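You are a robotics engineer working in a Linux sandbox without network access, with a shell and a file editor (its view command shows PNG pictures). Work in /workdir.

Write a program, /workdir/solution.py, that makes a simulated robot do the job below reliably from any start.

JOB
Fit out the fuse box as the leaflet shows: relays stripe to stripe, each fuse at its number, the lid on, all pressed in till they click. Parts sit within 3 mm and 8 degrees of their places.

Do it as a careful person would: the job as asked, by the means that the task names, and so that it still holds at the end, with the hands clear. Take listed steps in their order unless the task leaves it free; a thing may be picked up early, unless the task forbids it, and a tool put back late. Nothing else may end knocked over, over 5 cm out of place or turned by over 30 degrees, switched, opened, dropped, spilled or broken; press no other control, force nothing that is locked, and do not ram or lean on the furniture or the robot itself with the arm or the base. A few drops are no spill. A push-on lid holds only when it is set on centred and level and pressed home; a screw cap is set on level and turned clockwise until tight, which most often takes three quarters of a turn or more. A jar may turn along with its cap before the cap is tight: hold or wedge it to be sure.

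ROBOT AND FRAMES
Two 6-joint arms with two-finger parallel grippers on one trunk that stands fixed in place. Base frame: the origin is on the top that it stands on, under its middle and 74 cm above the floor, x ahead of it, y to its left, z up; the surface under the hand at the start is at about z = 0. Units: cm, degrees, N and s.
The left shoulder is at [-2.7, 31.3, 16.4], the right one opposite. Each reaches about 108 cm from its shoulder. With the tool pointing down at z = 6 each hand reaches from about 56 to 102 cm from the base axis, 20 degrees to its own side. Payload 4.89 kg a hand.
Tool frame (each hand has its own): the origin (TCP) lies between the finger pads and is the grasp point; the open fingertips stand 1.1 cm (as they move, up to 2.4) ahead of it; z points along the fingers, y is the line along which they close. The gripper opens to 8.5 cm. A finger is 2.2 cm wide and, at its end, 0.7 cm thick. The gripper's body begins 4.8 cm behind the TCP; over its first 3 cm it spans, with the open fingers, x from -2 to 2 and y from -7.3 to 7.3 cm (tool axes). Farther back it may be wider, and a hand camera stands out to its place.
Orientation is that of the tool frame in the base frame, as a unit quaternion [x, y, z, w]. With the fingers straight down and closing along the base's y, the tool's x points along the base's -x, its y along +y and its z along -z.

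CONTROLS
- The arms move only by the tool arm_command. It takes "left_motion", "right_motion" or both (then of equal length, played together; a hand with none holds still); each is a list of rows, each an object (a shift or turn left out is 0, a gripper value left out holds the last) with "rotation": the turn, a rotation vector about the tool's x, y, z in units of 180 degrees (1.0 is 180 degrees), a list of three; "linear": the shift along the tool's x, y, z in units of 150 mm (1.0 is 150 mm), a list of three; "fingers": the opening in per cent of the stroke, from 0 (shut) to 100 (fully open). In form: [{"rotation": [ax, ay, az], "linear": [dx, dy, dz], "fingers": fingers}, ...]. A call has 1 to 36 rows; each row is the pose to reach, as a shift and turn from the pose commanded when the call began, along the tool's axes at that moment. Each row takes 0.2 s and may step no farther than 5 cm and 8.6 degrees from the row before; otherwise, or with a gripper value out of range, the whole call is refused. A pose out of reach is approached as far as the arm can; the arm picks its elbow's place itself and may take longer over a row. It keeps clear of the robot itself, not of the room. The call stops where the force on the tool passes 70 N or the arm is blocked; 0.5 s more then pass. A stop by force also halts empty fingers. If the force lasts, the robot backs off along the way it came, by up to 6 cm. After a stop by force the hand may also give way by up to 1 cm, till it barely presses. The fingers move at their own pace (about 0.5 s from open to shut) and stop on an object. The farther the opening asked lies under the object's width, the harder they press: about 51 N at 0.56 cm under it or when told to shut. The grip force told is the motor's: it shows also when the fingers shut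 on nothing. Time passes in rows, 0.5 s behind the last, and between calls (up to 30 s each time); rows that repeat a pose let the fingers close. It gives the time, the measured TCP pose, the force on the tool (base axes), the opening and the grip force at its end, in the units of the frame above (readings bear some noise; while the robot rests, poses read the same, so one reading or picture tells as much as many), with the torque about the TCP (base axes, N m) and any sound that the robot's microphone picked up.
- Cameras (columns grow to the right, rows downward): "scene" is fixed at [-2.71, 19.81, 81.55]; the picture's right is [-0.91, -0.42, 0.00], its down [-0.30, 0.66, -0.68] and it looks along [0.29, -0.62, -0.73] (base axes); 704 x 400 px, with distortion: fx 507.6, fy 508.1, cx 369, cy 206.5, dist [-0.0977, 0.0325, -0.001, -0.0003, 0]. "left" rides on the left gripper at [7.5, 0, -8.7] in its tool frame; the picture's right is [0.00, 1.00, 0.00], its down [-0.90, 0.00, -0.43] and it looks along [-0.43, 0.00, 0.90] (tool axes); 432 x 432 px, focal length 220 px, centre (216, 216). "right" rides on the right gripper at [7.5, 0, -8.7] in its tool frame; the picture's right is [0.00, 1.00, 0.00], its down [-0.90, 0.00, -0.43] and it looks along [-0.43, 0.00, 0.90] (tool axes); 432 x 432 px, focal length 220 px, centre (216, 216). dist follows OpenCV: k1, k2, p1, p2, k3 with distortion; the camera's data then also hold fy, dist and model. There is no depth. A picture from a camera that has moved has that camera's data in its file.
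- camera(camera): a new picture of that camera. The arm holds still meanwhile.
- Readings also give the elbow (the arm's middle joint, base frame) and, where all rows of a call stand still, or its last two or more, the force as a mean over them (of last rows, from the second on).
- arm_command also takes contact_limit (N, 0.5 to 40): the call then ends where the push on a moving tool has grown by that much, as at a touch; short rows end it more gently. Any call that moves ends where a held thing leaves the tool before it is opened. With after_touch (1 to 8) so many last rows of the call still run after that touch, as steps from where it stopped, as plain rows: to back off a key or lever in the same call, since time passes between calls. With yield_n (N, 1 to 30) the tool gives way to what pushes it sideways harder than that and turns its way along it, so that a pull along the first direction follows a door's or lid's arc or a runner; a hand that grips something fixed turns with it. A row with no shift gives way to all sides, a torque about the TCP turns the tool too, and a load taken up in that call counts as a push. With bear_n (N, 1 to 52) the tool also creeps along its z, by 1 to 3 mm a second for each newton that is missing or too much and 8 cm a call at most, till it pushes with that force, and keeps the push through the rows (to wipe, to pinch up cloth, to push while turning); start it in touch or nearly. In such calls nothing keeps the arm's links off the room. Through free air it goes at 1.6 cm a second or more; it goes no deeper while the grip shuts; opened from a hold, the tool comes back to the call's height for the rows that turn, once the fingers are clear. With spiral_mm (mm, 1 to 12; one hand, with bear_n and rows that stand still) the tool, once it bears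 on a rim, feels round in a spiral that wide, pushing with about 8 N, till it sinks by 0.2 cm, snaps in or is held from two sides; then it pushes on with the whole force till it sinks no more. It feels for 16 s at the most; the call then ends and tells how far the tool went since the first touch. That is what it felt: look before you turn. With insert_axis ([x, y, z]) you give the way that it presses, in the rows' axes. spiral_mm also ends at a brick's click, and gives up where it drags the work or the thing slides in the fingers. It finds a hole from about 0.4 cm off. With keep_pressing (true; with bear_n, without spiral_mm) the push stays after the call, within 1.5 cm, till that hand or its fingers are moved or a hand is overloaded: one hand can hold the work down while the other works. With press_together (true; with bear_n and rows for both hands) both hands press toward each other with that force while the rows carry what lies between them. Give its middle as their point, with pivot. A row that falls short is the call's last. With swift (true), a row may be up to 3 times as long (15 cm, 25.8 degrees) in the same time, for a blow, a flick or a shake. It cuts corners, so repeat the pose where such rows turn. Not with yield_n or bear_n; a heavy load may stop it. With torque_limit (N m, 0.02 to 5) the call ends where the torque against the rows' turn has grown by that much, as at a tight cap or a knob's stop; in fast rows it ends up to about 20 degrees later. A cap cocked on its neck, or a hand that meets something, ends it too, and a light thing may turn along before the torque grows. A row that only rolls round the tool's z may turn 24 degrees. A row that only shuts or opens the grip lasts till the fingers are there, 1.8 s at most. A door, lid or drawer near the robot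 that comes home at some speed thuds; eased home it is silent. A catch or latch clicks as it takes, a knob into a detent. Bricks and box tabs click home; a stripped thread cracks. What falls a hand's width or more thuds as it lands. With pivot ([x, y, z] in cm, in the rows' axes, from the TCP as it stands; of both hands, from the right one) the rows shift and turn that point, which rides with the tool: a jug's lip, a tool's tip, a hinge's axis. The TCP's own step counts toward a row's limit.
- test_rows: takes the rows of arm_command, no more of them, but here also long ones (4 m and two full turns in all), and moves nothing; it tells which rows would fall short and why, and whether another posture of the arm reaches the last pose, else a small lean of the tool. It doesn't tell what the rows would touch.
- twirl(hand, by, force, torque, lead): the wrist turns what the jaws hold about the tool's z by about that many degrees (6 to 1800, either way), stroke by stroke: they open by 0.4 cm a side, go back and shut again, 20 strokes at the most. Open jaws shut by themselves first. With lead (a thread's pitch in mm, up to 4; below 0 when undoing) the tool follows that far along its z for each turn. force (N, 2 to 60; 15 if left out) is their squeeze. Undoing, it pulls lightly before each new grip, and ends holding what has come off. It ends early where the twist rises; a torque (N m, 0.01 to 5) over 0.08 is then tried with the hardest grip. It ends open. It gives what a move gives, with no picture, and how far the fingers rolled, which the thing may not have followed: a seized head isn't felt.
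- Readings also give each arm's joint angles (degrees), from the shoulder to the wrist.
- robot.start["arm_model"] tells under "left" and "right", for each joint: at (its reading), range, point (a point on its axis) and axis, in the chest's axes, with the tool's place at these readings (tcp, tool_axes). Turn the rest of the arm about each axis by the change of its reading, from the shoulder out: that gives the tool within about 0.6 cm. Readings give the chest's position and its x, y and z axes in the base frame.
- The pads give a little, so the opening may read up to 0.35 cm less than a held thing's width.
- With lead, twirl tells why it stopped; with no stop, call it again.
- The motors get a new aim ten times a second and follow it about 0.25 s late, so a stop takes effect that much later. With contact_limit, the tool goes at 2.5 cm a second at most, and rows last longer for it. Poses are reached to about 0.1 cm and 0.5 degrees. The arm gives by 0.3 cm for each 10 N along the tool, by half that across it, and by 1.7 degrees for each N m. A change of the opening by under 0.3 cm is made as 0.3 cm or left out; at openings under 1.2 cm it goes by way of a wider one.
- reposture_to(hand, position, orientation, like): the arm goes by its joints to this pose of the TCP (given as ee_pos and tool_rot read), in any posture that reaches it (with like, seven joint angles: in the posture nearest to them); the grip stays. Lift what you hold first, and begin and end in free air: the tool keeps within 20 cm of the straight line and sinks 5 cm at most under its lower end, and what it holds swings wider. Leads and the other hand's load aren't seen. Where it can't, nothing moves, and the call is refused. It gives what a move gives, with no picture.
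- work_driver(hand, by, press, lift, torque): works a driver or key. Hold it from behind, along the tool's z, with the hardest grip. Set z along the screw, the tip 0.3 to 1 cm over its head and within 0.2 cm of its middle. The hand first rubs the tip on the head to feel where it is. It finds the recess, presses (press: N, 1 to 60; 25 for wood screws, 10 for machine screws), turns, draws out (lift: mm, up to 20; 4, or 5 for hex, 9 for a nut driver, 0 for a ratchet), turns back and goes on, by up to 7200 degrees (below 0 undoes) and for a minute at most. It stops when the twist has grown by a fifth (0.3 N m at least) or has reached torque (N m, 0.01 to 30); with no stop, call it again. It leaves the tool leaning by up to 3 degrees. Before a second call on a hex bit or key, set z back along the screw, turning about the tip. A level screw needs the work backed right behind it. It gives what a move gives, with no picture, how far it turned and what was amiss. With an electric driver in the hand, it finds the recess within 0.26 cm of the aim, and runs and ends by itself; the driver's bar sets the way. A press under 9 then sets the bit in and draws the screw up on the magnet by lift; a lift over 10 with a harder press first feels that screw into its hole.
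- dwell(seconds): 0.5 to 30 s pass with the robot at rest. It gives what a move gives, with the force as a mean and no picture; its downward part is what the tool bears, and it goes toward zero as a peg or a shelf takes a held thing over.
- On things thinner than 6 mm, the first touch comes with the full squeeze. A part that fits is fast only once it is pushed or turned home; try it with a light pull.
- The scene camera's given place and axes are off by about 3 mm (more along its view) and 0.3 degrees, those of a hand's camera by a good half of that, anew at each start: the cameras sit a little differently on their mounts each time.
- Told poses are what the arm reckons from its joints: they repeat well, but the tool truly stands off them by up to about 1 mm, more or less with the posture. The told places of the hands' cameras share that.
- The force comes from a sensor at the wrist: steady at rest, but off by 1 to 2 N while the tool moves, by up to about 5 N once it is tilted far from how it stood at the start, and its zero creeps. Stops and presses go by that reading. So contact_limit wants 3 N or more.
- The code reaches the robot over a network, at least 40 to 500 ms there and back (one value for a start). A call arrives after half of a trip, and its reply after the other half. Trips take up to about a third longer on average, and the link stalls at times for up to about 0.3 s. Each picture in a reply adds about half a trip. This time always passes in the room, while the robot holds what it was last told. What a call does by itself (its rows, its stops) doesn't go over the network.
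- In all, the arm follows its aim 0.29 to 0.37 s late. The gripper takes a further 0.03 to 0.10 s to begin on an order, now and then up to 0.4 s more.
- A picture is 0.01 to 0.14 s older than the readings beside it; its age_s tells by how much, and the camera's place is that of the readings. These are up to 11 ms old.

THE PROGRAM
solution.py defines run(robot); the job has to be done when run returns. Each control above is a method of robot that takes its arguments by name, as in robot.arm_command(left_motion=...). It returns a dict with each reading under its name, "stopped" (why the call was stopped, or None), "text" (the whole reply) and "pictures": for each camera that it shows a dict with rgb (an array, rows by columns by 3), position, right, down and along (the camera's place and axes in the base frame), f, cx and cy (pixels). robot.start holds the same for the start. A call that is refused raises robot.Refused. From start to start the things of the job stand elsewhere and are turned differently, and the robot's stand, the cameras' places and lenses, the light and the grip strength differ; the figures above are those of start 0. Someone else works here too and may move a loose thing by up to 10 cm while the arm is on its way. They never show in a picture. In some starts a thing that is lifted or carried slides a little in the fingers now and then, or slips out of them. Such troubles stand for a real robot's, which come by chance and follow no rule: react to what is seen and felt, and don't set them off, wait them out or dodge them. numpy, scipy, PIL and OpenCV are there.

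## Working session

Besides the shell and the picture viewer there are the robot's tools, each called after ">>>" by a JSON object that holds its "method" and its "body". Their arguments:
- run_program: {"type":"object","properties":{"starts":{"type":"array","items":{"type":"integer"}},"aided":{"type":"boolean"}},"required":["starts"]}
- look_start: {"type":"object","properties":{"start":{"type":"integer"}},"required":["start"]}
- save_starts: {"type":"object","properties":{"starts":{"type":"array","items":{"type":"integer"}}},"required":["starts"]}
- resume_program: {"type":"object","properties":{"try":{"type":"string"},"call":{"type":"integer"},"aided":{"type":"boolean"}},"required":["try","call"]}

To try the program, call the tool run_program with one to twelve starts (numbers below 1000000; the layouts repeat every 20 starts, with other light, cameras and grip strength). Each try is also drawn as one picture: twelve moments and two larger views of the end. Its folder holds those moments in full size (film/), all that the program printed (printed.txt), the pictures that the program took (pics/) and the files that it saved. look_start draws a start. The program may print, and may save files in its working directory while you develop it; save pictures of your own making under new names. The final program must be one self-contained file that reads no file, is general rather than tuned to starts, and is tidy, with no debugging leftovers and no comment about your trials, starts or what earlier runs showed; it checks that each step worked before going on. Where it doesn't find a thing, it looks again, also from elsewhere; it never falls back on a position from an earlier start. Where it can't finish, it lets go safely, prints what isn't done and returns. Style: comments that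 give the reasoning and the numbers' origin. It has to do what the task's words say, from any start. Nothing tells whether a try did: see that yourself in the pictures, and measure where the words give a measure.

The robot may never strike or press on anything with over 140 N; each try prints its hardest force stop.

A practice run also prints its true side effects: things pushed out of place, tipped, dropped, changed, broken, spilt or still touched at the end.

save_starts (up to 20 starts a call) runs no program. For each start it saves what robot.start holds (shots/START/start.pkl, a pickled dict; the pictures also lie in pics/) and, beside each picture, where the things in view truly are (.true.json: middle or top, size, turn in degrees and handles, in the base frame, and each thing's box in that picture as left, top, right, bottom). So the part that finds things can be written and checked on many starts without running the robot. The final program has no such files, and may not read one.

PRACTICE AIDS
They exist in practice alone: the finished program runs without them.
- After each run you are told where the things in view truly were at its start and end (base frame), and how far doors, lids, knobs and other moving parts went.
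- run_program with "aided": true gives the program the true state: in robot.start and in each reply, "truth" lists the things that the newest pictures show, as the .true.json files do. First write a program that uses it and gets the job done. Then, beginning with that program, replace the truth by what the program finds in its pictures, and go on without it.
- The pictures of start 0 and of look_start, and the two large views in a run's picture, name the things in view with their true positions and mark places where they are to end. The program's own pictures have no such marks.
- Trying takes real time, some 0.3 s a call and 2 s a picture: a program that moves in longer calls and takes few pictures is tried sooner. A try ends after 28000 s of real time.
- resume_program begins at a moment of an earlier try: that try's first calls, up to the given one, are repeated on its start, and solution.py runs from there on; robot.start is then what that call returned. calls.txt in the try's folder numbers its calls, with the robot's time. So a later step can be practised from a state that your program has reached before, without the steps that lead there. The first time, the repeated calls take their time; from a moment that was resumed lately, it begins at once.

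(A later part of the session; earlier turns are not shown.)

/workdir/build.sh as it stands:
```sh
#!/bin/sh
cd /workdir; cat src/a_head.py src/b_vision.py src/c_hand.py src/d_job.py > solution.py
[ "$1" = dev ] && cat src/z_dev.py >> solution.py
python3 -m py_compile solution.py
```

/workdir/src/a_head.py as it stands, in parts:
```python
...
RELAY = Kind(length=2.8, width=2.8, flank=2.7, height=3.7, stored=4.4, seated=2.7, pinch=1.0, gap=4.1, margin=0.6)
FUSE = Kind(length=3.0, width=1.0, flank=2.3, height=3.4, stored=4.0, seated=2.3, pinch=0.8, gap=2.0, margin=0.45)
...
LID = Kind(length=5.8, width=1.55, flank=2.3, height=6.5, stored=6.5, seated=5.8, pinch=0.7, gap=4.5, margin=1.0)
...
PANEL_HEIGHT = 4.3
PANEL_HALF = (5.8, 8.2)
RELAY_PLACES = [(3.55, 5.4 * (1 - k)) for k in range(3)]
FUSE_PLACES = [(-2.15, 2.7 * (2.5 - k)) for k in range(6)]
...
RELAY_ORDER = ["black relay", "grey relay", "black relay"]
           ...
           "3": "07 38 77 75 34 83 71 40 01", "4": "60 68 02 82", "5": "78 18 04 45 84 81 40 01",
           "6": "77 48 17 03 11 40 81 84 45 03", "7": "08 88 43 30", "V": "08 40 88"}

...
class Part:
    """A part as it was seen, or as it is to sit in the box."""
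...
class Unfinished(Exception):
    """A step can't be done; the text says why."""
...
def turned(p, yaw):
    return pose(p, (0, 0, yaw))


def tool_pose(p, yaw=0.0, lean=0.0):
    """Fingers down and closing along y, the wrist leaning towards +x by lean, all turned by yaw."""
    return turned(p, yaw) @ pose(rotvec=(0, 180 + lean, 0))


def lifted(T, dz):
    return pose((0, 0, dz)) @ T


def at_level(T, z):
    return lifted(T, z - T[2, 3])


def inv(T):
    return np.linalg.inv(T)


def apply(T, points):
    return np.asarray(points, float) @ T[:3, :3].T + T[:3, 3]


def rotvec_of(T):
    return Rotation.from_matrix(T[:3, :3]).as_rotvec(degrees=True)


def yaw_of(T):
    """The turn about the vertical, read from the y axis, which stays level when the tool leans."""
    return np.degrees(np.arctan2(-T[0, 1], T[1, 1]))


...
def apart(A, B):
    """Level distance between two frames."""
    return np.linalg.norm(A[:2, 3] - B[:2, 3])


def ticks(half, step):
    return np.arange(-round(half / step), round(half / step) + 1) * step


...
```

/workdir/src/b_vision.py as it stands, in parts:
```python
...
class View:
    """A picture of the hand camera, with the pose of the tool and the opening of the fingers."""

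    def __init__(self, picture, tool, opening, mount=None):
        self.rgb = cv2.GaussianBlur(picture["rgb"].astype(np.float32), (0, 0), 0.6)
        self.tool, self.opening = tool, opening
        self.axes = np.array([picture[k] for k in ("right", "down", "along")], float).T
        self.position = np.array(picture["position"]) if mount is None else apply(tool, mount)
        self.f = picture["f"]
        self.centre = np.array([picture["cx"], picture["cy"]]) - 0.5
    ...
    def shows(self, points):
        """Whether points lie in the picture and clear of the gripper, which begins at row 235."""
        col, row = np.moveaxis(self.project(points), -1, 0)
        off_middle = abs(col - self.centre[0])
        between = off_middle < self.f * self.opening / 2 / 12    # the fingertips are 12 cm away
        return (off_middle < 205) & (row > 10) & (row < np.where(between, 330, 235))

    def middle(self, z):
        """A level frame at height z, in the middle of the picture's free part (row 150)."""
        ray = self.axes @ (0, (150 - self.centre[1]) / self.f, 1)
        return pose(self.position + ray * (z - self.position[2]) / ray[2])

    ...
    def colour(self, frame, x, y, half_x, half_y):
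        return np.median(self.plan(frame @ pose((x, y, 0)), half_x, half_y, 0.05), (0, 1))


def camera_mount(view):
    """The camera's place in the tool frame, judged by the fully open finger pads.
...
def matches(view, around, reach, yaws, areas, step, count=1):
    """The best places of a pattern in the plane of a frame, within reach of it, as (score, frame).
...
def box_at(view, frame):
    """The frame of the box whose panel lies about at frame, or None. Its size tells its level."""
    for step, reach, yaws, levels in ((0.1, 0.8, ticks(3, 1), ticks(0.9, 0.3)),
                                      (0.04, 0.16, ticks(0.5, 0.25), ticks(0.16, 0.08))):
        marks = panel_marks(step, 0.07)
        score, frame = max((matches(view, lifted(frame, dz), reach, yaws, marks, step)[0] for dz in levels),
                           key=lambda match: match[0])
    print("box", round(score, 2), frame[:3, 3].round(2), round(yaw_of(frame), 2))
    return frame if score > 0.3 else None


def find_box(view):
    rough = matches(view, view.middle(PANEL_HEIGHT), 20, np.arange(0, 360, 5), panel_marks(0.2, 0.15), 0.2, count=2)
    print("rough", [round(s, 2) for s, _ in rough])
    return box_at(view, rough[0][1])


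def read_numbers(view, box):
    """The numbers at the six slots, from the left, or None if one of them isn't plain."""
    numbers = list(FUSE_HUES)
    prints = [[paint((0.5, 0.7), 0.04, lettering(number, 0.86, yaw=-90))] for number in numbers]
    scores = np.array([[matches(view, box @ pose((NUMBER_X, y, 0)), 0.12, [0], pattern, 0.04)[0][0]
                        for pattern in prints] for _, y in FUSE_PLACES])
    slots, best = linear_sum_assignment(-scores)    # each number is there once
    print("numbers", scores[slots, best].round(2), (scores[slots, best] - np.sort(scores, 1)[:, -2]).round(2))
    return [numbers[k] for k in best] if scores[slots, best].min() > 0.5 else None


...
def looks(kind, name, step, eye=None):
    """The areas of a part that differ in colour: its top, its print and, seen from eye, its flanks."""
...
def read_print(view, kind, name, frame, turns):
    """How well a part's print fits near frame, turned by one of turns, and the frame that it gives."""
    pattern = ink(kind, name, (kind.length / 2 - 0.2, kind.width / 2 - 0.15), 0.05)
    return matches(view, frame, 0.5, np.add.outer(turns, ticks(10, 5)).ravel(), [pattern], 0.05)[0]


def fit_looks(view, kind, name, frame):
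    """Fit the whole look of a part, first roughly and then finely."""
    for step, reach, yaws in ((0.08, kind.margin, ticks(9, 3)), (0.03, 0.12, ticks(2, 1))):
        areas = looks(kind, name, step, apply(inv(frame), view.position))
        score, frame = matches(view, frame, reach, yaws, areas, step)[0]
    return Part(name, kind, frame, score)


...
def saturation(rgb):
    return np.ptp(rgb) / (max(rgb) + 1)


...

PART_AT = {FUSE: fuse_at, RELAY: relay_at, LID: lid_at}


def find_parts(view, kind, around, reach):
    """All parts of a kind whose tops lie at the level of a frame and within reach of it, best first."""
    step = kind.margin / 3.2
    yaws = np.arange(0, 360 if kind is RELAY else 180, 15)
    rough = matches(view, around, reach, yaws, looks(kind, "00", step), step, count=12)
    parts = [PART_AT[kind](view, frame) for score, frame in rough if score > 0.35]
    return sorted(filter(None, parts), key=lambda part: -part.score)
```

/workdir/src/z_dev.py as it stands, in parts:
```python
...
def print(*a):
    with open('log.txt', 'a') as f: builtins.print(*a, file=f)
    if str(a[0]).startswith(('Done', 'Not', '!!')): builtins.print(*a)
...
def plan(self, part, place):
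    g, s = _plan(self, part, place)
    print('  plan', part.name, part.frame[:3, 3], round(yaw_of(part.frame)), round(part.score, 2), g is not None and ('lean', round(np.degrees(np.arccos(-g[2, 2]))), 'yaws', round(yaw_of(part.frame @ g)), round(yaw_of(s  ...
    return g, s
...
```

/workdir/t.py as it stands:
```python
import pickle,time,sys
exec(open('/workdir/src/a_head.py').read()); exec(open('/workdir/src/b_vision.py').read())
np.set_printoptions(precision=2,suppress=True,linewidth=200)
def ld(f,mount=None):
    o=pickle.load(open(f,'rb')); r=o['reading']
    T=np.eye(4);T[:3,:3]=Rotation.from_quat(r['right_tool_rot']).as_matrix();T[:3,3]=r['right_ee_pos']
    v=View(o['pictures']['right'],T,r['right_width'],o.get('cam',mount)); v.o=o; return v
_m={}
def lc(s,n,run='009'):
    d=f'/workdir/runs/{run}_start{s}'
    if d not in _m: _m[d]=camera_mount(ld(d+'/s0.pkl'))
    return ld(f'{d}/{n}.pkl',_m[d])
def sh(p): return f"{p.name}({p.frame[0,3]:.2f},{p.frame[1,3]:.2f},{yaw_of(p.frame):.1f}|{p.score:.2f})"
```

View /tmp/m.png

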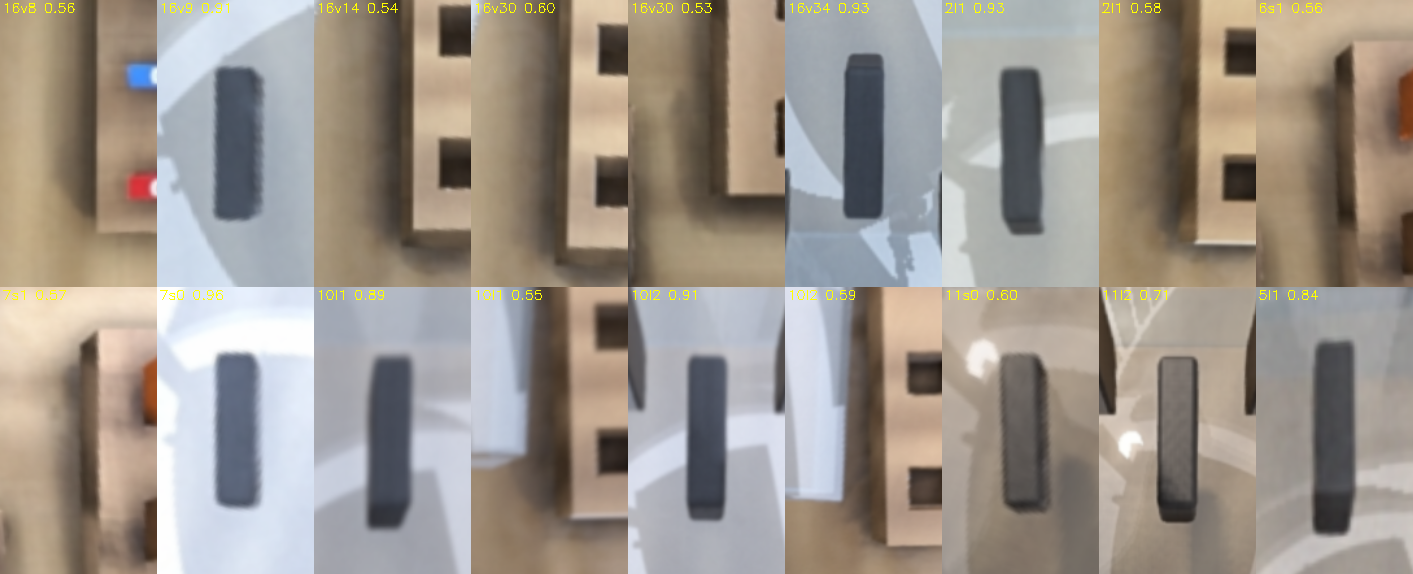

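```bash
cd /workdir && cat > /tmp/c.py <<'E'
exec(open('/workdir/t.py').read())
def lid_at(view, frame):
    lid = fit_looks(view, LID, "lid", frame)
    edges=[]
    for half, across in (((4.6, 0.4), 1), ((2.0, 2.2), 0)):
        profile = np.log(view.plan(lid.frame, *half, 0.05).mean((across, 2)) + 1)
        steps = profile[6:] - profile[:-6]
        edges += [-steps[:len(steps) // 2].min(), steps[len(steps) // 2:].max()]
    lid.e=min(edges); lid.s=saturation(view.colour(lid.frame, 0, 0, 2.2, 0.5))
    ends = [(side * LID.length / 2, 0, 0) for side in (1, -1)]
    return lid if lid.score>0.4 and view.shows(apply(lid.frame, ends)).all() else None
PART_AT[LID]=lid_at
R='runs/011_start16/'
m=camera_mount(ld(R+'v01.pkl'))
vs=[(f'16v{n}',ld(R+f'v{n:02d}.pkl',m)) for n in (8,9,14,30,34)]
vs+=[(f'{s}{n}',lc(s,n)) for s in range(2,14) for n in ('s0','s1','s2','l1','l2')]
T=[];F=[]
for name,v in vs:
    for p in find_parts(v,LID,v.middle(6.5),22):
        true=p.frame[1,3]<-66 and 24.5<p.frame[0,3]<33 and (p.score>0.8 or name[:2]=='11')
        (T if true else F).append((round(float(p.e),2),round(p.score,2),round(float(p.s),2),name,p.frame[:2,3].round(0).tolist()))
print(len(T),sorted(T)[:8], max(t[2] for t in T)); print(len(F)); 
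for f in sorted(F)[::-1][:25]: print(f)
E
python3 /tmp/c.py 2>&1 | cut -c1-700
```

```text
38 [(0.39, 0.94, 0.16, '4s0', [28.0, -69.0]), (0.42, 0.93, 0.14, '12s0', [27.0, -69.0]), (0.45, 0.91, 0.24, '16v9', [28.0, -70.0]), (0.47, 0.89, 0.2, '10s0', [26.0, -71.0]), (0.47, 0.92, 0.14, '3s0', [28.0, -71.0]), (0.48, 0.6, 0.09, '11s0', [29.0, -72.0]), (0.49, 0.93, 0.2, '6s0', [31.0, -69.0]), (0.5, 0.89, 0.02, '13s0', [29.0, -68.0])] 0.25
422
(0.21, 0.58, 0.47, '13l2', [21.0, -63.0])
(0.2, 0.61, 0.47, '11s1', [20.0, -33.0])
(0.18, 0.45, 0.49, '11s1', [24.0, -33.0])
(0.16, 0.54, 0.42, '2l2', [22.0, -63.0])
(0.16, 0.49, 0.33, '4l1', [20.0, -62.0])
(0.15, 0.57, 0.39, '13l1', [20.0, -62.0])
(0.15, 0.56, 0.42, '5l2', [20.0, -73.0])
(0.15, 0.52, 0.21, '7l1', [20.0, -61.0])
(0.15, 0.48, 0.35, '4s1', [21.0, -31.0])
(0.15, 0.42, 0.14, '10s1', [25.0, -44.0])
(0.14, 0.49, 0.39, '9s1', [21.0, -31.0])
(0.13, 0.56, 0.4, '8s1', [20.0, -33.0])
(0.13, 0.53, 0.39, '9l2', [21.0, -73.0])
(0.13, 0.47, 0.33, '3l1', [20.0, -68.0])
(0.13, 0.41, 0.11, '4s1', [25.0, -41.0])
(0.12, 0.62, 0.33, '3l2', [20.0, -71.0])
(0.12, 0.53, 0.32, '3l1', [20.0, -62.0])
(0.12, 0.49, 0.34, '3s1', [21.0, -31.0])
(0.12, 0.48, 0.33, '3l2', [20.0, -70.0])
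(0.12, 0.43, 0.41, '5l2', [20.0, -71.0])
(0.11, 0.59, 0.29, '10l2', [20.0, -65.0])
(0.11, 0.56, 0.33, '6s1', [20.0, -33.0])
(0.11, 0.54, 0.36, '3s1', [20.0, -33.0])
(0.11, 0.42, 0.11, '4s1', [25.0, -44.0])
(0.1, 0.58, 0.35, '12s1', [20.0, -33.0])
```

```bash
cd /workdir && python3 - <<'E'
p='src/b_vision.py'; s=open(p).read()
a=s.index('def lid_at'); b=s.index('PART_AT =')
s=s[:a]+'''def lid_at(view, frame):
    """The lid whose handle lies about at frame, or None.

    Shadows are as dark as the handle, but only it has a sharp edge on all four sides: within 3 mm
    the log of the brightness drops by 0.4 or more, against 0.2 at a shadow's ends.
    """
    lid = fit_looks(view, LID, "lid", frame)
    edges = []
    for half, across in (((4.6, 0.4), 1), ((2.0, 2.2), 0)):
        profile = np.log(view.plan(lid.frame, *half, 0.05).mean((across, 2)) + 1)
        steps = profile[6:] - profile[:-6]
        edges += [-steps[:len(steps) // 2].min(), steps[len(steps) // 2:].max()]
    ends = apply(lid.frame, [(side * LID.length / 2, 0, 0) for side in (1, -1)])
    grey = saturation(view.colour(lid.frame, 0, 0, 2.2, 0.5)) < 0.38
    return lid if lid.score > 0.4 and min(edges) > 0.27 and grey and view.shows(ends).all() else None


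'''+s[b:]
s=s.replace('''    print("box", round(score, 2), frame[:3, 3].round(2), round(yaw_of(frame), 2))\n''','')
s=s.replace('''    print("rough", [round(s, 2) for s, _ in rough])\n''','')
s=s.replace('''    print("numbers", scores[slots, best].round(2), (scores[slots, best] - np.sort(scores, 1)[:, -2]).round(2))\n''','')
s=s.replace('''    """A picture of the hand camera, with the pose of the tool and the opening of the fingers."""''','''    """A picture of the hand camera. mount is the camera's place in the tool frame, if it is known."""''')
open(p,'w').write(s)
p='src/a_head.py'; s=open(p).read()
s=s.replace('"6": "77 48 17 03 11 40 81 84 45 03"','"6": "77 48 17 03 11 40 71 83 74 45 03"')
s=s.replace('''def ticks(half, step):''','''def twist(A, B, kind):
    """The turn between two frames of a part. Only a relay has a front and a back."""
    period = 360 if kind is RELAY else 180
    return (yaw_of(B) - yaw_of(A) + period / 2) % period - period / 2


def ticks(half, step):''')
open(p,'w').write(s)
E
cat > src/c_hand.py <<'E'
# ----------------------------------------------------------------------------------------- the hand

OPEN = 8.5


class Hand:
    """The right hand. Every move is reckoned from the measured pose, so errors don't add up."""

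    def __init__(self, robot):
        self.robot, self.reading = robot, robot.start
        self.mounts = []    # the camera's place in the tool frame, from each picture of the open fingers
        self.column = np.array(robot.start["arm_model"]["right"]["point"][0][:2])    # the arm's first axis

    @property
    def pose(self):
        T = pose(self.reading["right_ee_pos"])
        T[:3, :3] = Rotation.from_quat(self.reading["right_tool_rot"]).as_matrix()
        return T

    @property
    def opening(self):
        return self.reading["right_width"]

    def holds(self, kind):
        """The pads give, so the opening may read 0.35 cm under the width."""
        return -0.35 < self.opening - kind.width < 0.25

    def look(self):
        picture = self.robot.camera(camera="right")["pictures"]["right"]
        mount = camera_mount(View(picture, self.pose, self.opening)) if self.opening > OPEN - 0.1 else None
        if mount is not None:
            self.mounts.append(mount)
        return View(picture, self.pose, self.opening, np.median(self.mounts, 0) if self.mounts else None)

    def rows(self, poses, fingers=None):
        steps = [inv(self.pose) @ T for T in poses]
        grip = {} if fingers is None else {"fingers": fingers / OPEN * 100}
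        return [{"linear": (D[:3, 3] / 15).tolist(), "rotation": (rotvec_of(D) / 180).tolist(), **grip} for D in steps]

    def command(self, rows, **options):
        self.reading = self.robot.arm_command(right_motion=rows, **options)

    def reaches(self, poses):
        return "fall short" not in self.robot.test_rows(right_motion=self.rows(poses))["text"]

    def move(self, *goals, step=4.0, fingers=None, **options):
        """Go straight from goal to goal, in rows of step and 8 degrees at most. False if stopped."""
        poses, start = [], self.pose
        for goal in goals:
            shift, turn = (inv(start) @ goal)[:3, 3], rotvec_of(inv(start) @ goal)
            n = int(np.ceil(max(np.linalg.norm(shift) / step, np.linalg.norm(turn) / 8, 1)))
            poses += [start @ pose(shift * k / n, turn * k / n) for k in range(1, n + 1)]
            start = goal
        while poses:
            # A call takes 36 rows. The last one repeats its pose, so that the lagging arm catches up.
            call, poses = poses[:35], poses[35:]
            self.command(self.rows(call + call[-1:], fingers), **options)
            if self.reading["stopped"] or np.linalg.norm((self.pose - call[-1])[:3, 3]) > 0.8:
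                return False
        return True

    def rise(self, height):
        """Slowly and straight up, so that blades slide out of their slits without jamming."""
        return self.move(lifted(self.pose, height), step=height / 3)

    def grip(self, opening):
        self.command([{"fingers": opening / OPEN * 100}] * 2)

    def route(self, start, goal, level):
        """Waypoints up to a level, across and down.

        The wrist would meet the arm's own column on a chord close by it, so longer ways bend out
        to 28 cm from it, and the tool has its new bearing by then.
        """
        up, over = (at_level(T, max(T[2, 3], level)) for T in (start, goal))
        way = [up, over, goal]
        if apart(start, goal) > 8:
            via = (up[:3, 3] + over[:3, 3]) / 2
            radial = via[:2] - self.column
            via[:2] = self.column + radial * max(1, 28 / np.linalg.norm(radial))
            way.insert(1, pose(via - over[:3, 3]) @ over)
        return way

    def travel(self, goal, level, fingers=None):
        """Go to a goal by way of a level. False if stopped."""
        return self.move(*self.route(self.pose, goal, level), fingers=fingers)

    def press_in(self, force, spiral):
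        """Bear straight down, feeling round for the way in, and push. True if it clicked."""
        down = self.pose[:3, :3].T @ (0, 0, -1)
        self.command([{"linear": [0, 0, 0]}] * 3, bear_n=force, spiral_mm=spiral, insert_axis=down.tolist())
        return "snap" in self.reading.get("heard", "")


E
cat > src/d_job.py <<'E'
# ------------------------------------------------------------------------------------------ the job

# Views of the table within the right arm's reach. The first three, ahead and to both sides, show
# all of it. The others are for a second look: from in between and nearer, then from high up.
LOOKOUTS = [tool_pose(p, 0, 12) for p in ((33, -45, 22), (28, -22, 20), (28, -68, 24),
                                          (31, -33, 17), (31, -57, 17), (24, -78, 20), (22, -12, 24),
                                          (44, -18, 34), (44, -45, 36), (44, -72, 34))]
# Heights over a grip for a close look. Glare or a finger that spoils one view has moved in the next.
CLOSE_LOOKS = (4.5, 8.0, 12.0)


class Job:
    def __init__(self, robot):
        self.hand = Hand(robot)
        self.box = None
        self.seen = []    # parts that wait to be fitted
        self.fitted = []

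    @property
    def table(self):
        return self.box[2, 3] - PANEL_HEIGHT

    def clear_level(self, depth=2.4):
        """The tool's level at which what hangs depth under it clears the seated relays by 2.5 cm."""
        return self.box[2, 3] + RELAY.seated + 2.5 + depth

    # ---- looking

    def views(self, lookouts):
        """Go to each of the lookouts that is in reach, and look."""
        for lookout in lookouts:
            level = max(lookout[2, 3], 20)
            if self.hand.reaches(self.hand.route(self.hand.pose, lookout, level)):
                self.hand.travel(lookout, level, fingers=OPEN)
                yield self.hand.look()

    def measure_box(self, view):
        """If a picture shows the box, measure it from close above and return the slots' numbers."""
        rough = find_box(view)
        if rough is None:
            return None
        for close in self.views([rough @ tool_pose((2, 0, height), 0, 10) for height in (7, 10)]):
            box = box_at(close, rough)
            numbers = read_numbers(close, box) if box is not None and self.hand.mounts else None
            if numbers:
                self.box = box
                return numbers
        return None

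    def survey(self):
        """Find the box and the parts round it. Returns the slots' numbers."""
        views, numbers = [], None
        for view in self.views(LOOKOUTS):
            views.append(view)
            numbers = numbers or self.measure_box(view)
            if numbers and len(views) >= 3:
                for view, kind in product(views, PART_AT):
                    self.note_parts(view, kind)
                return numbers
        raise Unfinished("no fuse box with readable numbers was found")

    def note_parts(self, view, kind):
        """Remember the parts of a kind that a picture shows outside the box, each from its best view."""
        for part in find_parts(view, kind, self.table + kind.stored):
            in_box = (abs((inv(self.box) @ part.frame)[:2, 3]) < np.add(PANEL_HALF, 1)).all()
            known = [other for other in self.seen if other.kind is kind and apart(other.frame, part.frame) < 1.5]
            if not in_box and all(part.score > other.score for other in known):
                self.seen = [other for other in self.seen if other not in known] + [part]

    def locate(self, place):
        """The clearest of the parts seen that belong at a place. If there is none, search for it."""
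        nearest_first = sorted(LOOKOUTS[:3], key=lambda lookout: apart(lookout, self.hand.pose))
        views = self.views(nearest_first + LOOKOUTS[3:])
        while not (fitting := [part for part in self.seen if part.name == place.name]):
            view = next(views, None)
            if view is None:
                raise Unfinished(f"no {place.name} was found standing ready")
            self.note_parts(view, place.kind)
        part = max(fitting, key=lambda part: part.score)
        self.seen.remove(part)
        return part

    # ---- picking up

    def plan_grip(self, part, place):
        """The tool's pose in the part's frame, and the place's frame, such that both are in reach.

        Near the arm's column the wrist has to lean outwards. It leans about the line along which
        the fingers close, so the pads stay flat on the part. Fuses and the lid fit both ways round.
        """
        kind, hand = part.kind, self.hand
        leans = (0, 10, 25) if kind is LID else (10, 25, 38, 48)
        options = []
        for lean, flip, turn in product(leans, (0, 180), (0,) if kind is RELAY else (0, 180)):
            # The pads are taken to bear 1.5 cm ahead of the tool's origin.
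            grip = tool_pose((0, 0, -kind.pinch), flip, lean) @ pose((0, 0, -1.5))
            seat = place.frame @ turned((0, 0, 0), turn)
            yaws = np.array([yaw_of(part.frame @ grip), yaw_of(seat @ grip)])
            options.append((abs(yaws).sum() + abs(yaws[0] - yaws[1]) + 2 * lean, grip, seat))
        for _, grip, seat in sorted(options, key=lambda option: option[0]):
            take, put = lifted(part.frame @ grip, -0.3), lifted(seat @ grip, -0.3)
            level = self.clear_level(kind.height + grip[2, 3])
            if hand.reaches(hand.route(hand.pose, take, self.clear_level()) + hand.route(take, put, level)):
                return grip, seat
        raise Unfinished(f"the {part.name} is out of reach")

    def look_closely(self, part, grip):
        """The part as seen from above its grip, or None if it has been moved away."""
        kind = part.kind
        for height in CLOSE_LOOKS:
            self.hand.travel(lifted(part.frame @ grip, height), self.clear_level(), fingers=kind.gap)
            view = self.hand.look()
            found = PART_AT[kind](view, part.frame)
            if found and found.name == part.name:
                found.frame = turned(found.frame[:3, 3], yaw_of(part.frame) + twist(part.frame, found.frame, kind))
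                return found
        return None

    def pick(self, place):
        """Take a part for a place. Returns its frame, the tool's pose in it and the place's frame."""
        hand = self.hand
        for _ in range(5):
            part = self.locate(place)
            grip, seat = self.plan_grip(part, place)
            part = self.look_closely(part, grip)
            if part is None:
                continue
            take = part.frame @ grip
            if hand.move(lifted(take, 3.5), lifted(take, 2.5), take, step=1.5, contact_limit=8):
                hand.grip(0)
                if hand.holds(part.kind):
                    # Shutting centres the part and squares it; along the pads it is where it was seen.
                    grip[[0, 2], 3] = (inv(part.frame) @ hand.pose)[[0, 2], 3]
                    return part.frame, grip, seat
                hand.grip(part.kind.gap)
            hand.rise(4.5)
        raise Unfinished(f"the {place.name} couldn't be gripped")

    # ---- putting in

    def insert(self, kind, seated):
        """From above its place, press the held part in till it clicks. seated is the tool's pose then."""
        hand = self.hand
        # The blades go in by 1.1 cm; the rest is for a part that has slid down in the fingers.
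        hover = lifted(seated, 2.8)
        for force, spiral in ((42, 5), (48, 5), (52, 7), (52, 9)):
            hand.move(lifted(hover, 0.3), hover, step=1.0, contact_limit=8)
            if not hand.holds(kind):
                return False
            if hand.press_in(force, spiral):
                return True
            hand.rise(2.8)    # it may have gone in askew and jammed
        return False

    def sits_at(self, view, place):
        """Whether a picture shows a part within 3 mm and 8 degrees of its place."""
        kind = place.kind
        if kind is LID:
            lid = lid_at(view, place.frame)
            score, frame = (lid.score, lid.frame) if lid else (0, place.frame)
        else:
            score, frame = read_print(view, kind, place.name, place.frame, (0,) if kind is RELAY else (0, 180))
        return score > 0.45 and apart(frame, place.frame) < 0.3 and abs(twist(frame, place.frame, kind)) < 8

    def fit(self, place):
        hand, kind = self.hand, place.kind
        origin, grip, seat = self.pick(place)
        hand.rise(2)
        hand.travel(lifted(seat @ grip, 5 if kind is LID else 3.5), self.clear_level(kind.height + grip[2, 3]))
        if not hand.holds(kind):
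            raise Unfinished(f"the {place.name} slipped out of the fingers")
        if not self.insert(kind, seat @ grip):
            raise Unfinished(f"the {place.name} didn't click in")
        hand.grip(kind.gap)
        seated = hand.pose
        for height in CLOSE_LOOKS:
            hand.move(lifted(seated, height), step=2)
            if self.sits_at(hand.look(), place):
                self.fitted.append(place)
                return
        raise Unfinished(f"the {place.name} isn't seen in its place")

    def work(self):
        numbers = self.survey()
        places = [Part(name, RELAY, self.box @ pose((*p, RELAY.seated))) for name, p in zip(RELAY_ORDER, RELAY_PLACES)]
        places += [Part(f"fuse {n}", FUSE, self.box @ pose((*p, FUSE.seated))) for n, p in zip(numbers, FUSE_PLACES)]
        places.append(Part("lid", LID, self.box @ turned((0, 0, LID.seated), 90)))
        for place in places:
            self.fit(place)


def run(robot):
    job = Job(robot)
    try:
        job.work()
        print("Done: three relays, six fuses and the lid have clicked in.")
    except Unfinished as why:
        print("Not done:", why)
        job.hand.move(at_level(job.hand.pose, 18)); job.hand.look()
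    job.hand.move(at_level(job.hand.pose, 24))
E
python3 - <<'E'
p='/workdir/src/b_vision.py'; s=open(p).read()
s=s.replace('''def find_parts(view, kind, around, reach):
    """All parts of a kind whose tops lie at the level of a frame and within reach of it, best first."""''','''def find_parts(view, kind, level):
    """All parts of a kind in a picture whose tops lie at a level, best first."""''')
s=s.replace('''matches(view, around, reach, yaws, looks(kind, "00", step), step, count=12)''','''matches(view, view.middle(level), 22, yaws, looks(kind, "00", step), step, count=12)''')
open(p,'w').write(s)
E
cat > src/z_dev.py <<'E'


# ---- dev only
import builtins, pickle, time
np.set_printoptions(precision=2, suppress=True, linewidth=200)
def print(*a):
    with open('log.txt', 'a') as f: builtins.print(*a, file=f)
    if str(a[0]).startswith(('Done', 'Not', '!!')): builtins.print(*a)
_n = [0]
def wrap(owner, name, after=None, before=None):
    f = getattr(owner, name) if owner else globals()[name]
    def g(*a, **k):
        if before: before(*a, **k)
        r = f(*a, **k)
        if after: after(r, *a, **k)
        return r
    setattr(owner, name, g) if owner else globals().__setitem__(name, g)
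def sh(p): return p and f"{p.name}({p.frame[0,3]:.2f},{p.frame[1,3]:.2f},{p.frame[2,3]:.1f},{yaw_of(p.frame):.1f}|{p.score:.2f})"
_vi = View.__init__
def vi(self, picture, *a): _vi(self, picture, *a); self.picture = picture
View.__init__ = vi
def saved(v, self):
    _n[0] += 1
    o = dict(pictures={'right': v.picture}, reading={k: x for k, x in self.reading.items() if k not in ('truth', 'pictures')}, cam=np.median(self.mounts, 0) if self.mounts else None)
    pickle.dump(o, open(f'v{_n[0]:02d}.pkl', 'wb')); cv2.imwrite(f'v{_n[0]:02d}.png', v.picture['rgb'][..., ::-1])
    print(f'  look v{_n[0]:02d}', self.pose[:3, 3], self.mounts[-1] if self.mounts and self.opening > 8.4 else '')
wrap(Hand, 'look', saved)
_command = Hand.command
def command(self, rows, **o):
    goal = self.pose @ pose(np.array(rows[-1].get('linear', (0, 0, 0))) * 15)
    _command(self, rows, **o); r = self.reading
    extra = {k.replace('the right tool went since the first touch', 'went'): v for k, v in r.items() if not k.startswith(('left', 'right', 'chest', 'head', 'stopped')) and k not in ('text', 'truth', 'pictures', 'clock')}
    print(f'  {r["clock"]:.0f}s n{len(rows)}', self.pose[:3, 3], 'err', (self.pose - goal)[:3, 3], 'F', r['right_ft_force'], 'w', r['right_width'], list(o)[:1] or '', extra or '', 'STOP ' + r['stopped'][29:130] if r['stopped'] else '')
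Hand.command = command
wrap(Hand, 'reaches', lambda r, *a: r or print('  out of reach'))
wrap(Hand, 'press_in', lambda r, *a: r or print('!! no click'))
wrap(Job, 'fit', before=lambda self, place: print('==', place.name))
wrap(Job, 'plan_grip', lambda r, self, part, place: print('  plan', sh(part), 'lean', round(np.degrees(np.arccos(-r[0][2, 2]))), 'yaws', round(yaw_of(part.frame @ r[0])), round(yaw_of(r[1] @ r[0]))))
wrap(Job, 'look_closely', lambda r, self, part, *a: print('  close', sh(r)) if r else print('!! gone', part.name))
wrap(Job, 'survey', lambda r, self: print('survey', r, self.box[:3, 3], round(yaw_of(self.box), 2), [sh(p) for p in self.seen]))
wrap(Job, 'sits_at', lambda r, self, v, place: r or print('!! not seen seated', place.name))
E
./build.sh dev
```

```text
(no output)
```

>>> {"method": "run_program", "body": {"starts": [17,18,19,20,21,22]}}

```text
start 17: the program ran to its end; ended at 306 s after 135 calls; force stops 0; side effects: none; picture: runs/012_start17/film.png
truly, at the start (base frame, cm): orange fuse middle [16.9, -27.3, 2.3], turned -90.0 degrees; yellow fuse middle [16.9, -17.7, 2.3], turned -90.0 degrees; blue fuse middle [23.1, -22.5, 2.3], turned -90.0 degrees; green fuse middle [16.9, -22.5, 2.3], turned -90.0 degrees; brown fuse middle [23.1, -27.3, 2.3], turned -90.0 degrees; red fuse middle [23.1, -17.7, 2.3], turned -90.0 degrees; grey relay middle [14.5, -74.5, 2.6], turned -90.0 degrees; fuse box lid middle [31.2, -69.6, 3.3], turned -94.0 degrees; leaflet middle [50.1, -45.0, 13.3], turned -90.0 degrees; ball mast middle [26.5, 3.0, 5.3], turned -90.0 degrees; brass finial middle [27.5, 10.0, 2.1], turned -90.0 degrees; vane bearing middle [18.5, 3.0, 0.5], turned -90.0 degrees; vane arrow middle [35.0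, 19.5, 2.5], turned -90.0 degrees; compass cover middle [20.0, 10.0, 0.6], turned -90.0 degrees; east arm middle [27.9, 24.2, 4.3], turned -90.0 degrees; west arm middle [22.3, 23.3, 4.3], turned -90.0 degrees
truly, at the end (base frame, cm): orange fuse middle [27.8, -38.2, 4.9], turned -90.0 degrees; yellow fuse middle [27.8, -40.9, 4.9], turned -90.0 degrees; blue fuse middle [27.8, -43.6, 4.9], turned -90.0 degrees; green fuse middle [27.8, -46.3, 4.9], turned -90.0 degrees; brown fuse middle [27.8, -49.0, 4.9], turned -90.0 degrees; red fuse middle [27.8, -51.8, 4.9], turned -90.0 degrees; black relay middle [33.5, -39.6, 5.2], turned -90.0 degrees; grey relay middle [33.5, -45.0, 5.2], turned -90.0 degrees; black relay middle [33.5, -50.4, 5.2], turned -90.0 degrees; fuse box lid middle [30.0, -45.0, 6.9], turned -90.0 degrees; leaflet middle [50.1, -45.0, 13.3], turned -90.0 degrees; ball mast middle [26.5, 3.0, 5.3], turned -90.0 degrees; brass finial middle [27.5, 10.0, 2.1], turned -90.0 degrees; vane bearing middle [18.5, 3.0, 0.5], turned -90.0 degrees; vane arrow middle [35.0, 19.5, 2.5], turned -90.0 degrees; compass cover middle [20.0, 10.0, 0.6], turned -90.0 degrees
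Done: three relays, six fuses and the lid have clicked in.

start 18: the program ran to its end; ended at 325 s after 138 calls; force stops 0; side effects: none; picture: runs/012_start18/film.png
truly, at the start (base frame, cm): orange fuse middle [16.9, -27.3, 2.3], turned -90.0 degrees; yellow fuse middle [16.9, -17.7, 2.3], turned -90.0 degrees; blue fuse middle [23.1, -22.5, 2.3], turned -90.0 degrees; green fuse middle [16.9, -22.5, 2.3], turned -90.0 degrees; brown fuse middle [23.1, -27.3, 2.3], turned -90.0 degrees; red fuse middle [23.1, -17.7, 2.3], turned -90.0 degrees; black relay middle [14.5, -62.5, 2.6], turned -90.0 degrees; grey relay middle [14.5, -74.5, 2.6], turned -90.0 degrees; black relay middle [14.5, -68.5, 2.6], turned -90.0 degrees; fuse box lid middle [29.3, -72.7, 3.3], turned -99.0 degrees; ball mast middle [26.5, 3.0, 5.3], turned -90.0 degrees; brass finial middle [27.5, 10.0, 2.1], turned -90.0 degrees; vane bearing middle [18.5, 3.0, 0.5], turned -90.0 degrees; vane arrow middle [35.0, 19.5, 2.5], turned -90.0 degrees; compass cover middle [20.0, 10.0, 0.6], turned -90.0 degrees; east arm middle [27.9, 24.2, 4.3], turned -90.0 degrees
truly, at the end (base frame, cm): orange fuse middle [27.8, -38.3, 5.0], turned -90.0 degrees; yellow fuse middle [27.8, -41.0, 4.9], turned -90.0 degrees; blue fuse middle [27.8, -43.7, 4.9], turned -90.0 degrees; green fuse middle [27.8, -46.4, 4.9], turned -90.0 degrees; brown fuse middle [27.8, -49.1, 4.9], turned -90.0 degrees; red fuse middle [27.8, -51.8, 4.9], turned -90.0 degrees; black relay middle [33.5, -50.4, 5.2], turned -90.0 degrees; grey relay middle [33.5, -45.0, 5.2], turned -90.0 degrees; black relay middle [33.5, -39.7, 5.3], turned -90.0 degrees; fuse box lid middle [30.0, -45.0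, 6.9], turned -90.0 degrees; leaflet middle [50.2, -43.7, 13.3], turned -91.0 degrees; ball mast middle [26.5, 3.0, 5.3], turned -90.0 degrees; brass finial middle [27.5, 10.0, 2.1], turned -90.0 degrees; vane bearing middle [18.5, 3.0, 0.5], turned -90.0 degrees; vane arrow middle [35.0, 19.5, 2.5], turned -90.0 degrees; compass cover middle [20.0, 10.0, 0.6], turned -90.0 degrees
!! no click
Done: three relays, six fuses and the lid have clicked in.

start 19: the program ran to its end; ended at 383 s after 144 calls; force stops 0; side effects: fb lid is still touched; picture: runs/012_start19/film.png
truly, at the start (base frame, cm): orange fuse middle [16.9, -27.3, 2.3], turned -90.0 degrees; yellow fuse middle [16.9, -17.7, 2.3], turned -90.0 degrees; blue fuse middle [23.1, -22.5, 2.3], turned -90.0 degrees; green fuse middle [16.9, -22.5, 2.3], turned -90.0 degrees; brown fuse middle [23.1, -27.3, 2.3], turned -90.0 degrees; red fuse middle [23.1, -17.7, 2.3], turned -90.0 degrees; black relay middle [14.5, -62.5, 2.6], turned -90.0 degrees; grey relay middle [14.5, -74.5, 2.6], turned -90.0 degrees; black relay middle [14.5, -68.5, 2.6], turned -90.0 degrees; fuse box lid middle [28.5, -67.1, 3.3], turned -96.0 degrees; ball mast middle [26.5, 3.0, 5.3], turned -90.0 degrees; brass finial middle [27.5, 10.0, 2.1], turned -90.0 degrees; vane arrow middle [35.0, 19.5, 2.5], turned -90.0 degrees; vane bearing middle [18.5, 3.0, 0.5], turned -90.0 degrees; leaflet middle [50.0, -45.2, 13.3], turned -91.0 degrees
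truly, at the end (base frame, cm): orange fuse middle [27.8, -38.2, 4.9], turned -90.0 degrees; yellow fuse middle [27.8, -40.9, 4.9], turned -90.0 degrees; blue fuse middle [27.8, -43.6, 4.9], turned -90.0 degrees; green fuse middle [27.8, -46.3, 4.9], turned -90.0 degrees; brown fuse middle [27.8, -49.0, 4.9], turned -90.0 degrees; red fuse middle [27.8, -51.8, 4.9], turned -90.0 degrees; black relay middle [33.5, -39.6, 5.2], turned -90.0 degrees; grey relay middle [33.5, -45.0, 5.2], turned -91.0 degrees; black relay middle [33.5, -50.4, 5.2], turned -91.0 degrees; fuse box lid middle [29.9, -45.1, 19.9], turned -88.0 degrees; leaflet middle [50.0, -45.2, 13.3], turned -91.0 degrees; ball mast middle [26.5, 3.0, 5.3], turned -90.0 degrees; brass finial middle [27.5, 10.0, 2.1], turned -90.0 degrees; vane arrow middle [35.0, 19.5, 2.5], turned -90.0 degrees; vane bearing middle [18.5, 3.0, 0.5], turned -90.0 degrees
!! no click
!! no click
!! no click
!! no click
Not done: the lid didn't click in

start 20: the program ran to its end; ended at 358 s after 138 calls; force stops 0; side effects: none; picture: runs/012_start20/film.png
truly, at the start (base frame, cm): orange fuse middle [16.9, -27.3, 2.3], turned -90.0 degrees; yellow fuse middle [16.9, -17.7, 2.3], turned -90.0 degrees; blue fuse middle [23.1, -22.5, 2.3], turned -90.0 degrees; green fuse middle [16.9, -22.5, 2.3], turned -90.0 degrees; brown fuse middle [23.1, -27.3, 2.3], turned -90.0 degrees; red fuse middle [23.1, -17.7, 2.3], turned -90.0 degrees; black relay middle [14.5, -62.5, 2.6], turned -90.0 degrees; grey relay middle [14.5, -74.5, 2.6], turned -90.0 degrees; black relay middle [14.5, -68.5, 2.6], turned -90.0 degrees; fuse box lid middle [31.2, -71.9, 3.3], turned -90.0 degrees; ball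 mast middle [26.5, 3.0, 5.3], turned -90.0 degrees; brass finial middle [27.5, 10.0, 2.1], turned -90.0 degrees; vane bearing middle [18.5, 3.0, 0.5], turned -90.0 degrees; vane arrow middle [35.0, 19.5, 2.5], turned -90.0 degrees; compass cover middle [20.0, 10.0, 0.6], turned -90.0 degrees; east arm middle [27.9, 24.2, 4.3], turned -90.0 degrees
truly, at the end (base frame, cm): orange fuse middle [27.8, -38.2, 4.9], turned -90.0 degrees; yellow fuse middle [27.8, -40.9, 4.9], turned -90.0 degrees; blue fuse middle [27.8, -43.6, 4.9], turned -90.0 degrees; green fuse middle [27.8, -46.3, 4.9], turned -90.0 degrees; brown fuse middle [27.8, -49.0, 4.9], turned -90.0 degrees; red fuse middle [27.8, -51.8, 4.9], turned -90.0 degrees; black relay middle [33.5, -39.6, 5.2], turned -90.0 degrees; grey relay middle [33.5, -45.0, 5.2], turned -90.0 degrees; black relay middle [33.5, -50.4, 5.2], turned -90.0 degrees; fuse box lid middle [30.0, -45.0, 6.9], turned -90.0 degrees; leaflet middle [50.1, -45.0, 13.3], turned -90.0 degrees; ball mast middle [26.5, 3.0, 5.3], turned -90.0 degrees; brass finial middle [27.5, 10.0, 2.1], turned -90.0 degrees; vane bearing middle [18.5, 3.0, 0.5], turned -90.0 degrees; vane arrow middle [35.0, 19.5, 2.5], turned -90.0 degrees; compass cover middle [20.0, 10.0, 0.6], turned -90.0 degrees
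!! no click
Done: three relays, six fuses and the lid have clicked in.

start 21: the program ran to its end; ended at 393 s after 144 calls; force stops 0; side effects: fb lid is still touched; picture: runs/012_start21/film.png
truly, at the start (base frame, cm): orange fuse middle [16.9, -27.3, 2.3], turned -90.0 degrees; yellow fuse middle [16.9, -17.7, 2.3], turned -90.0 degrees; blue fuse middle [23.1, -22.5, 2.3], turned -90.0 degrees; green fuse middle [16.9, -22.5, 2.3], turned -90.0 degrees; brown fuse middle [23.1, -27.3, 2.3], turned -90.0 degrees; red fuse middle [23.1, -17.7, 2.3], turned -90.0 degrees; black relay middle [14.5, -62.5, 2.6], turned -90.0 degrees; grey relay middle [14.5, -74.5, 2.6], turned -90.0 degrees; black relay middle [14.5, -68.5, 2.6], turned -90.0 degrees; fuse box lid middle [29.6, -69.9, 3.3], turned -70.0 degrees; ball mast middle [26.5, 3.0, 5.3], turned -90.0 degrees; brass finial middle [27.5, 10.0, 2.1], turned -90.0 degrees; vane arrow middle [35.0, 19.5, 2.5], turned -90.0 degrees; vane bearing middle [18.5, 3.0, 0.5], turned -90.0 degrees; east arm middle [27.9, 24.2, 4.3], turned -90.0 degrees; compass cover middle [20.0, 10.0, 0.6], turned -90.0 degrees
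truly, at the end (base frame, cm): orange fuse middle [27.8, -38.3, 4.9], turned -90.0 degrees; yellow fuse middle [27.8, -41.0, 4.9], turned -90.0 degrees; blue fuse middle [27.8, -43.7, 4.9], turned -90.0 degrees; green fuse middle [27.8, -46.4, 4.9], turned -90.0 degrees; brown fuse middle [27.8, -49.1, 4.9], turned -90.0 degrees; red fuse middle [27.8, -51.8, 4.9], turned -90.0 degrees; black relay middle [33.5, -39.6, 5.2], turned -90.0 degrees; grey relay middle [33.5, -45.0, 5.2], turned -90.0 degrees; black relay middle [33.5, -50.4, 5.2], turned -90.0 degrees; fuse box lid middle [29.9, -44.9, 20.1], turned -92.0 degrees; leaflet middle [50.1, -45.0, 13.3], turned -90.0 degrees; ball mast middle [26.5, 3.0, 5.3], turned -90.0 degrees; brass finial middle [27.5, 10.0, 2.1], turned -90.0 degrees; vane arrow middle [35.0, 19.5, 2.5], turned -90.0 degrees; vane bearing middle [18.5, 3.0, 0.5], turned -90.0 degrees; east arm middle [27.9, 24.2, 4.3], turned -90.0 degrees
!! no click
!! no click
!! no click
!! no click
Not done: the lid didn't click in

start 22: the program ran to its end; ended at 301 s after 135 calls; force stops 0; side effects: none; picture: runs/012_start22/film.png
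truly, at the start (base frame, cm): orange fuse middle [16.9, -27.3, 2.3], turned -90.0 degrees; yellow fuse middle [16.9, -17.7, 2.3], turned -90.0 degrees; blue fuse middle [23.1, -22.5, 2.3], turned -90.0 degrees; green fuse middle [16.9, -22.5, 2.3], turned -90.0 degrees; brown fuse middle [23.1, -27.3, 2.3], turned -90.0 degrees; red fuse middle [23.1, -17.7, 2.3], turned -90.0 degrees; black relay middle [14.5, -62.5, 2.6], turned -90.0 degrees; grey relay middle [14.5, -74.5, 2.6], turned -90.0 degrees; black relay middle [14.5, -68.5, 2.6], turned -90.0 degrees; fuse box lid middle [32.4, -67.6, 3.3], turned -91.0 degrees; ball mast middle [26.5, 3.0, 5.3], turned -90.0 degrees; brass finial middle [27.5, 10.0, 2.1], turned -90.0 degrees; vane arrow middle [35.0, 19.5, 2.5], turned -90.0 degrees; vane bearing middle [18.5, 3.0, 0.5], turned -90.0 degrees; east arm middle [27.9, 24.2, 4.3], turned -90.0 degrees; compass cover middle [20.0, 10.0, 0.6], turned -90.0 degrees
truly, at the end (base frame, cm): green fuse middle [27.8, -46.4, 4.9], turned -90.0 degrees; brown fuse middle [27.8, -49.1, 4.9], turned -90.0 degrees; red fuse middle [27.8, -51.8, 4.9], turned -90.0 degrees; grey relay middle [33.5, -45.0, 5.2], turned -89.0 degrees; black relay middle [33.4, -50.4, 5.2], turned -90.0 degrees; fuse box lid middle [32.0, -67.5, 3.3], turned -93.0 degrees; leaflet middle [50.1, -45.0, 13.3], turned -90.0 degrees; ball mast middle [26.5, 3.0, 5.3], turned -90.0 degrees; brass finial middle [27.5, 10.0, 2.1], turned -90.0 degrees; vane arrow middle [35.0, 19.5, 2.5], turned -90.0 degrees; vane bearing middle [18.5, 3.0, 0.5], turned -90.0 degrees; east arm middle [27.9, 24.2, 4.3], turned -90.0 degrees; compass cover middle [20.0, 10.0, 0.6], turned -90.0 degrees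; west arm middle [22.3, 23.3, 4.3], turned -90.0 degrees
!! no click
Not done: the lid slipped out of the fingers
```

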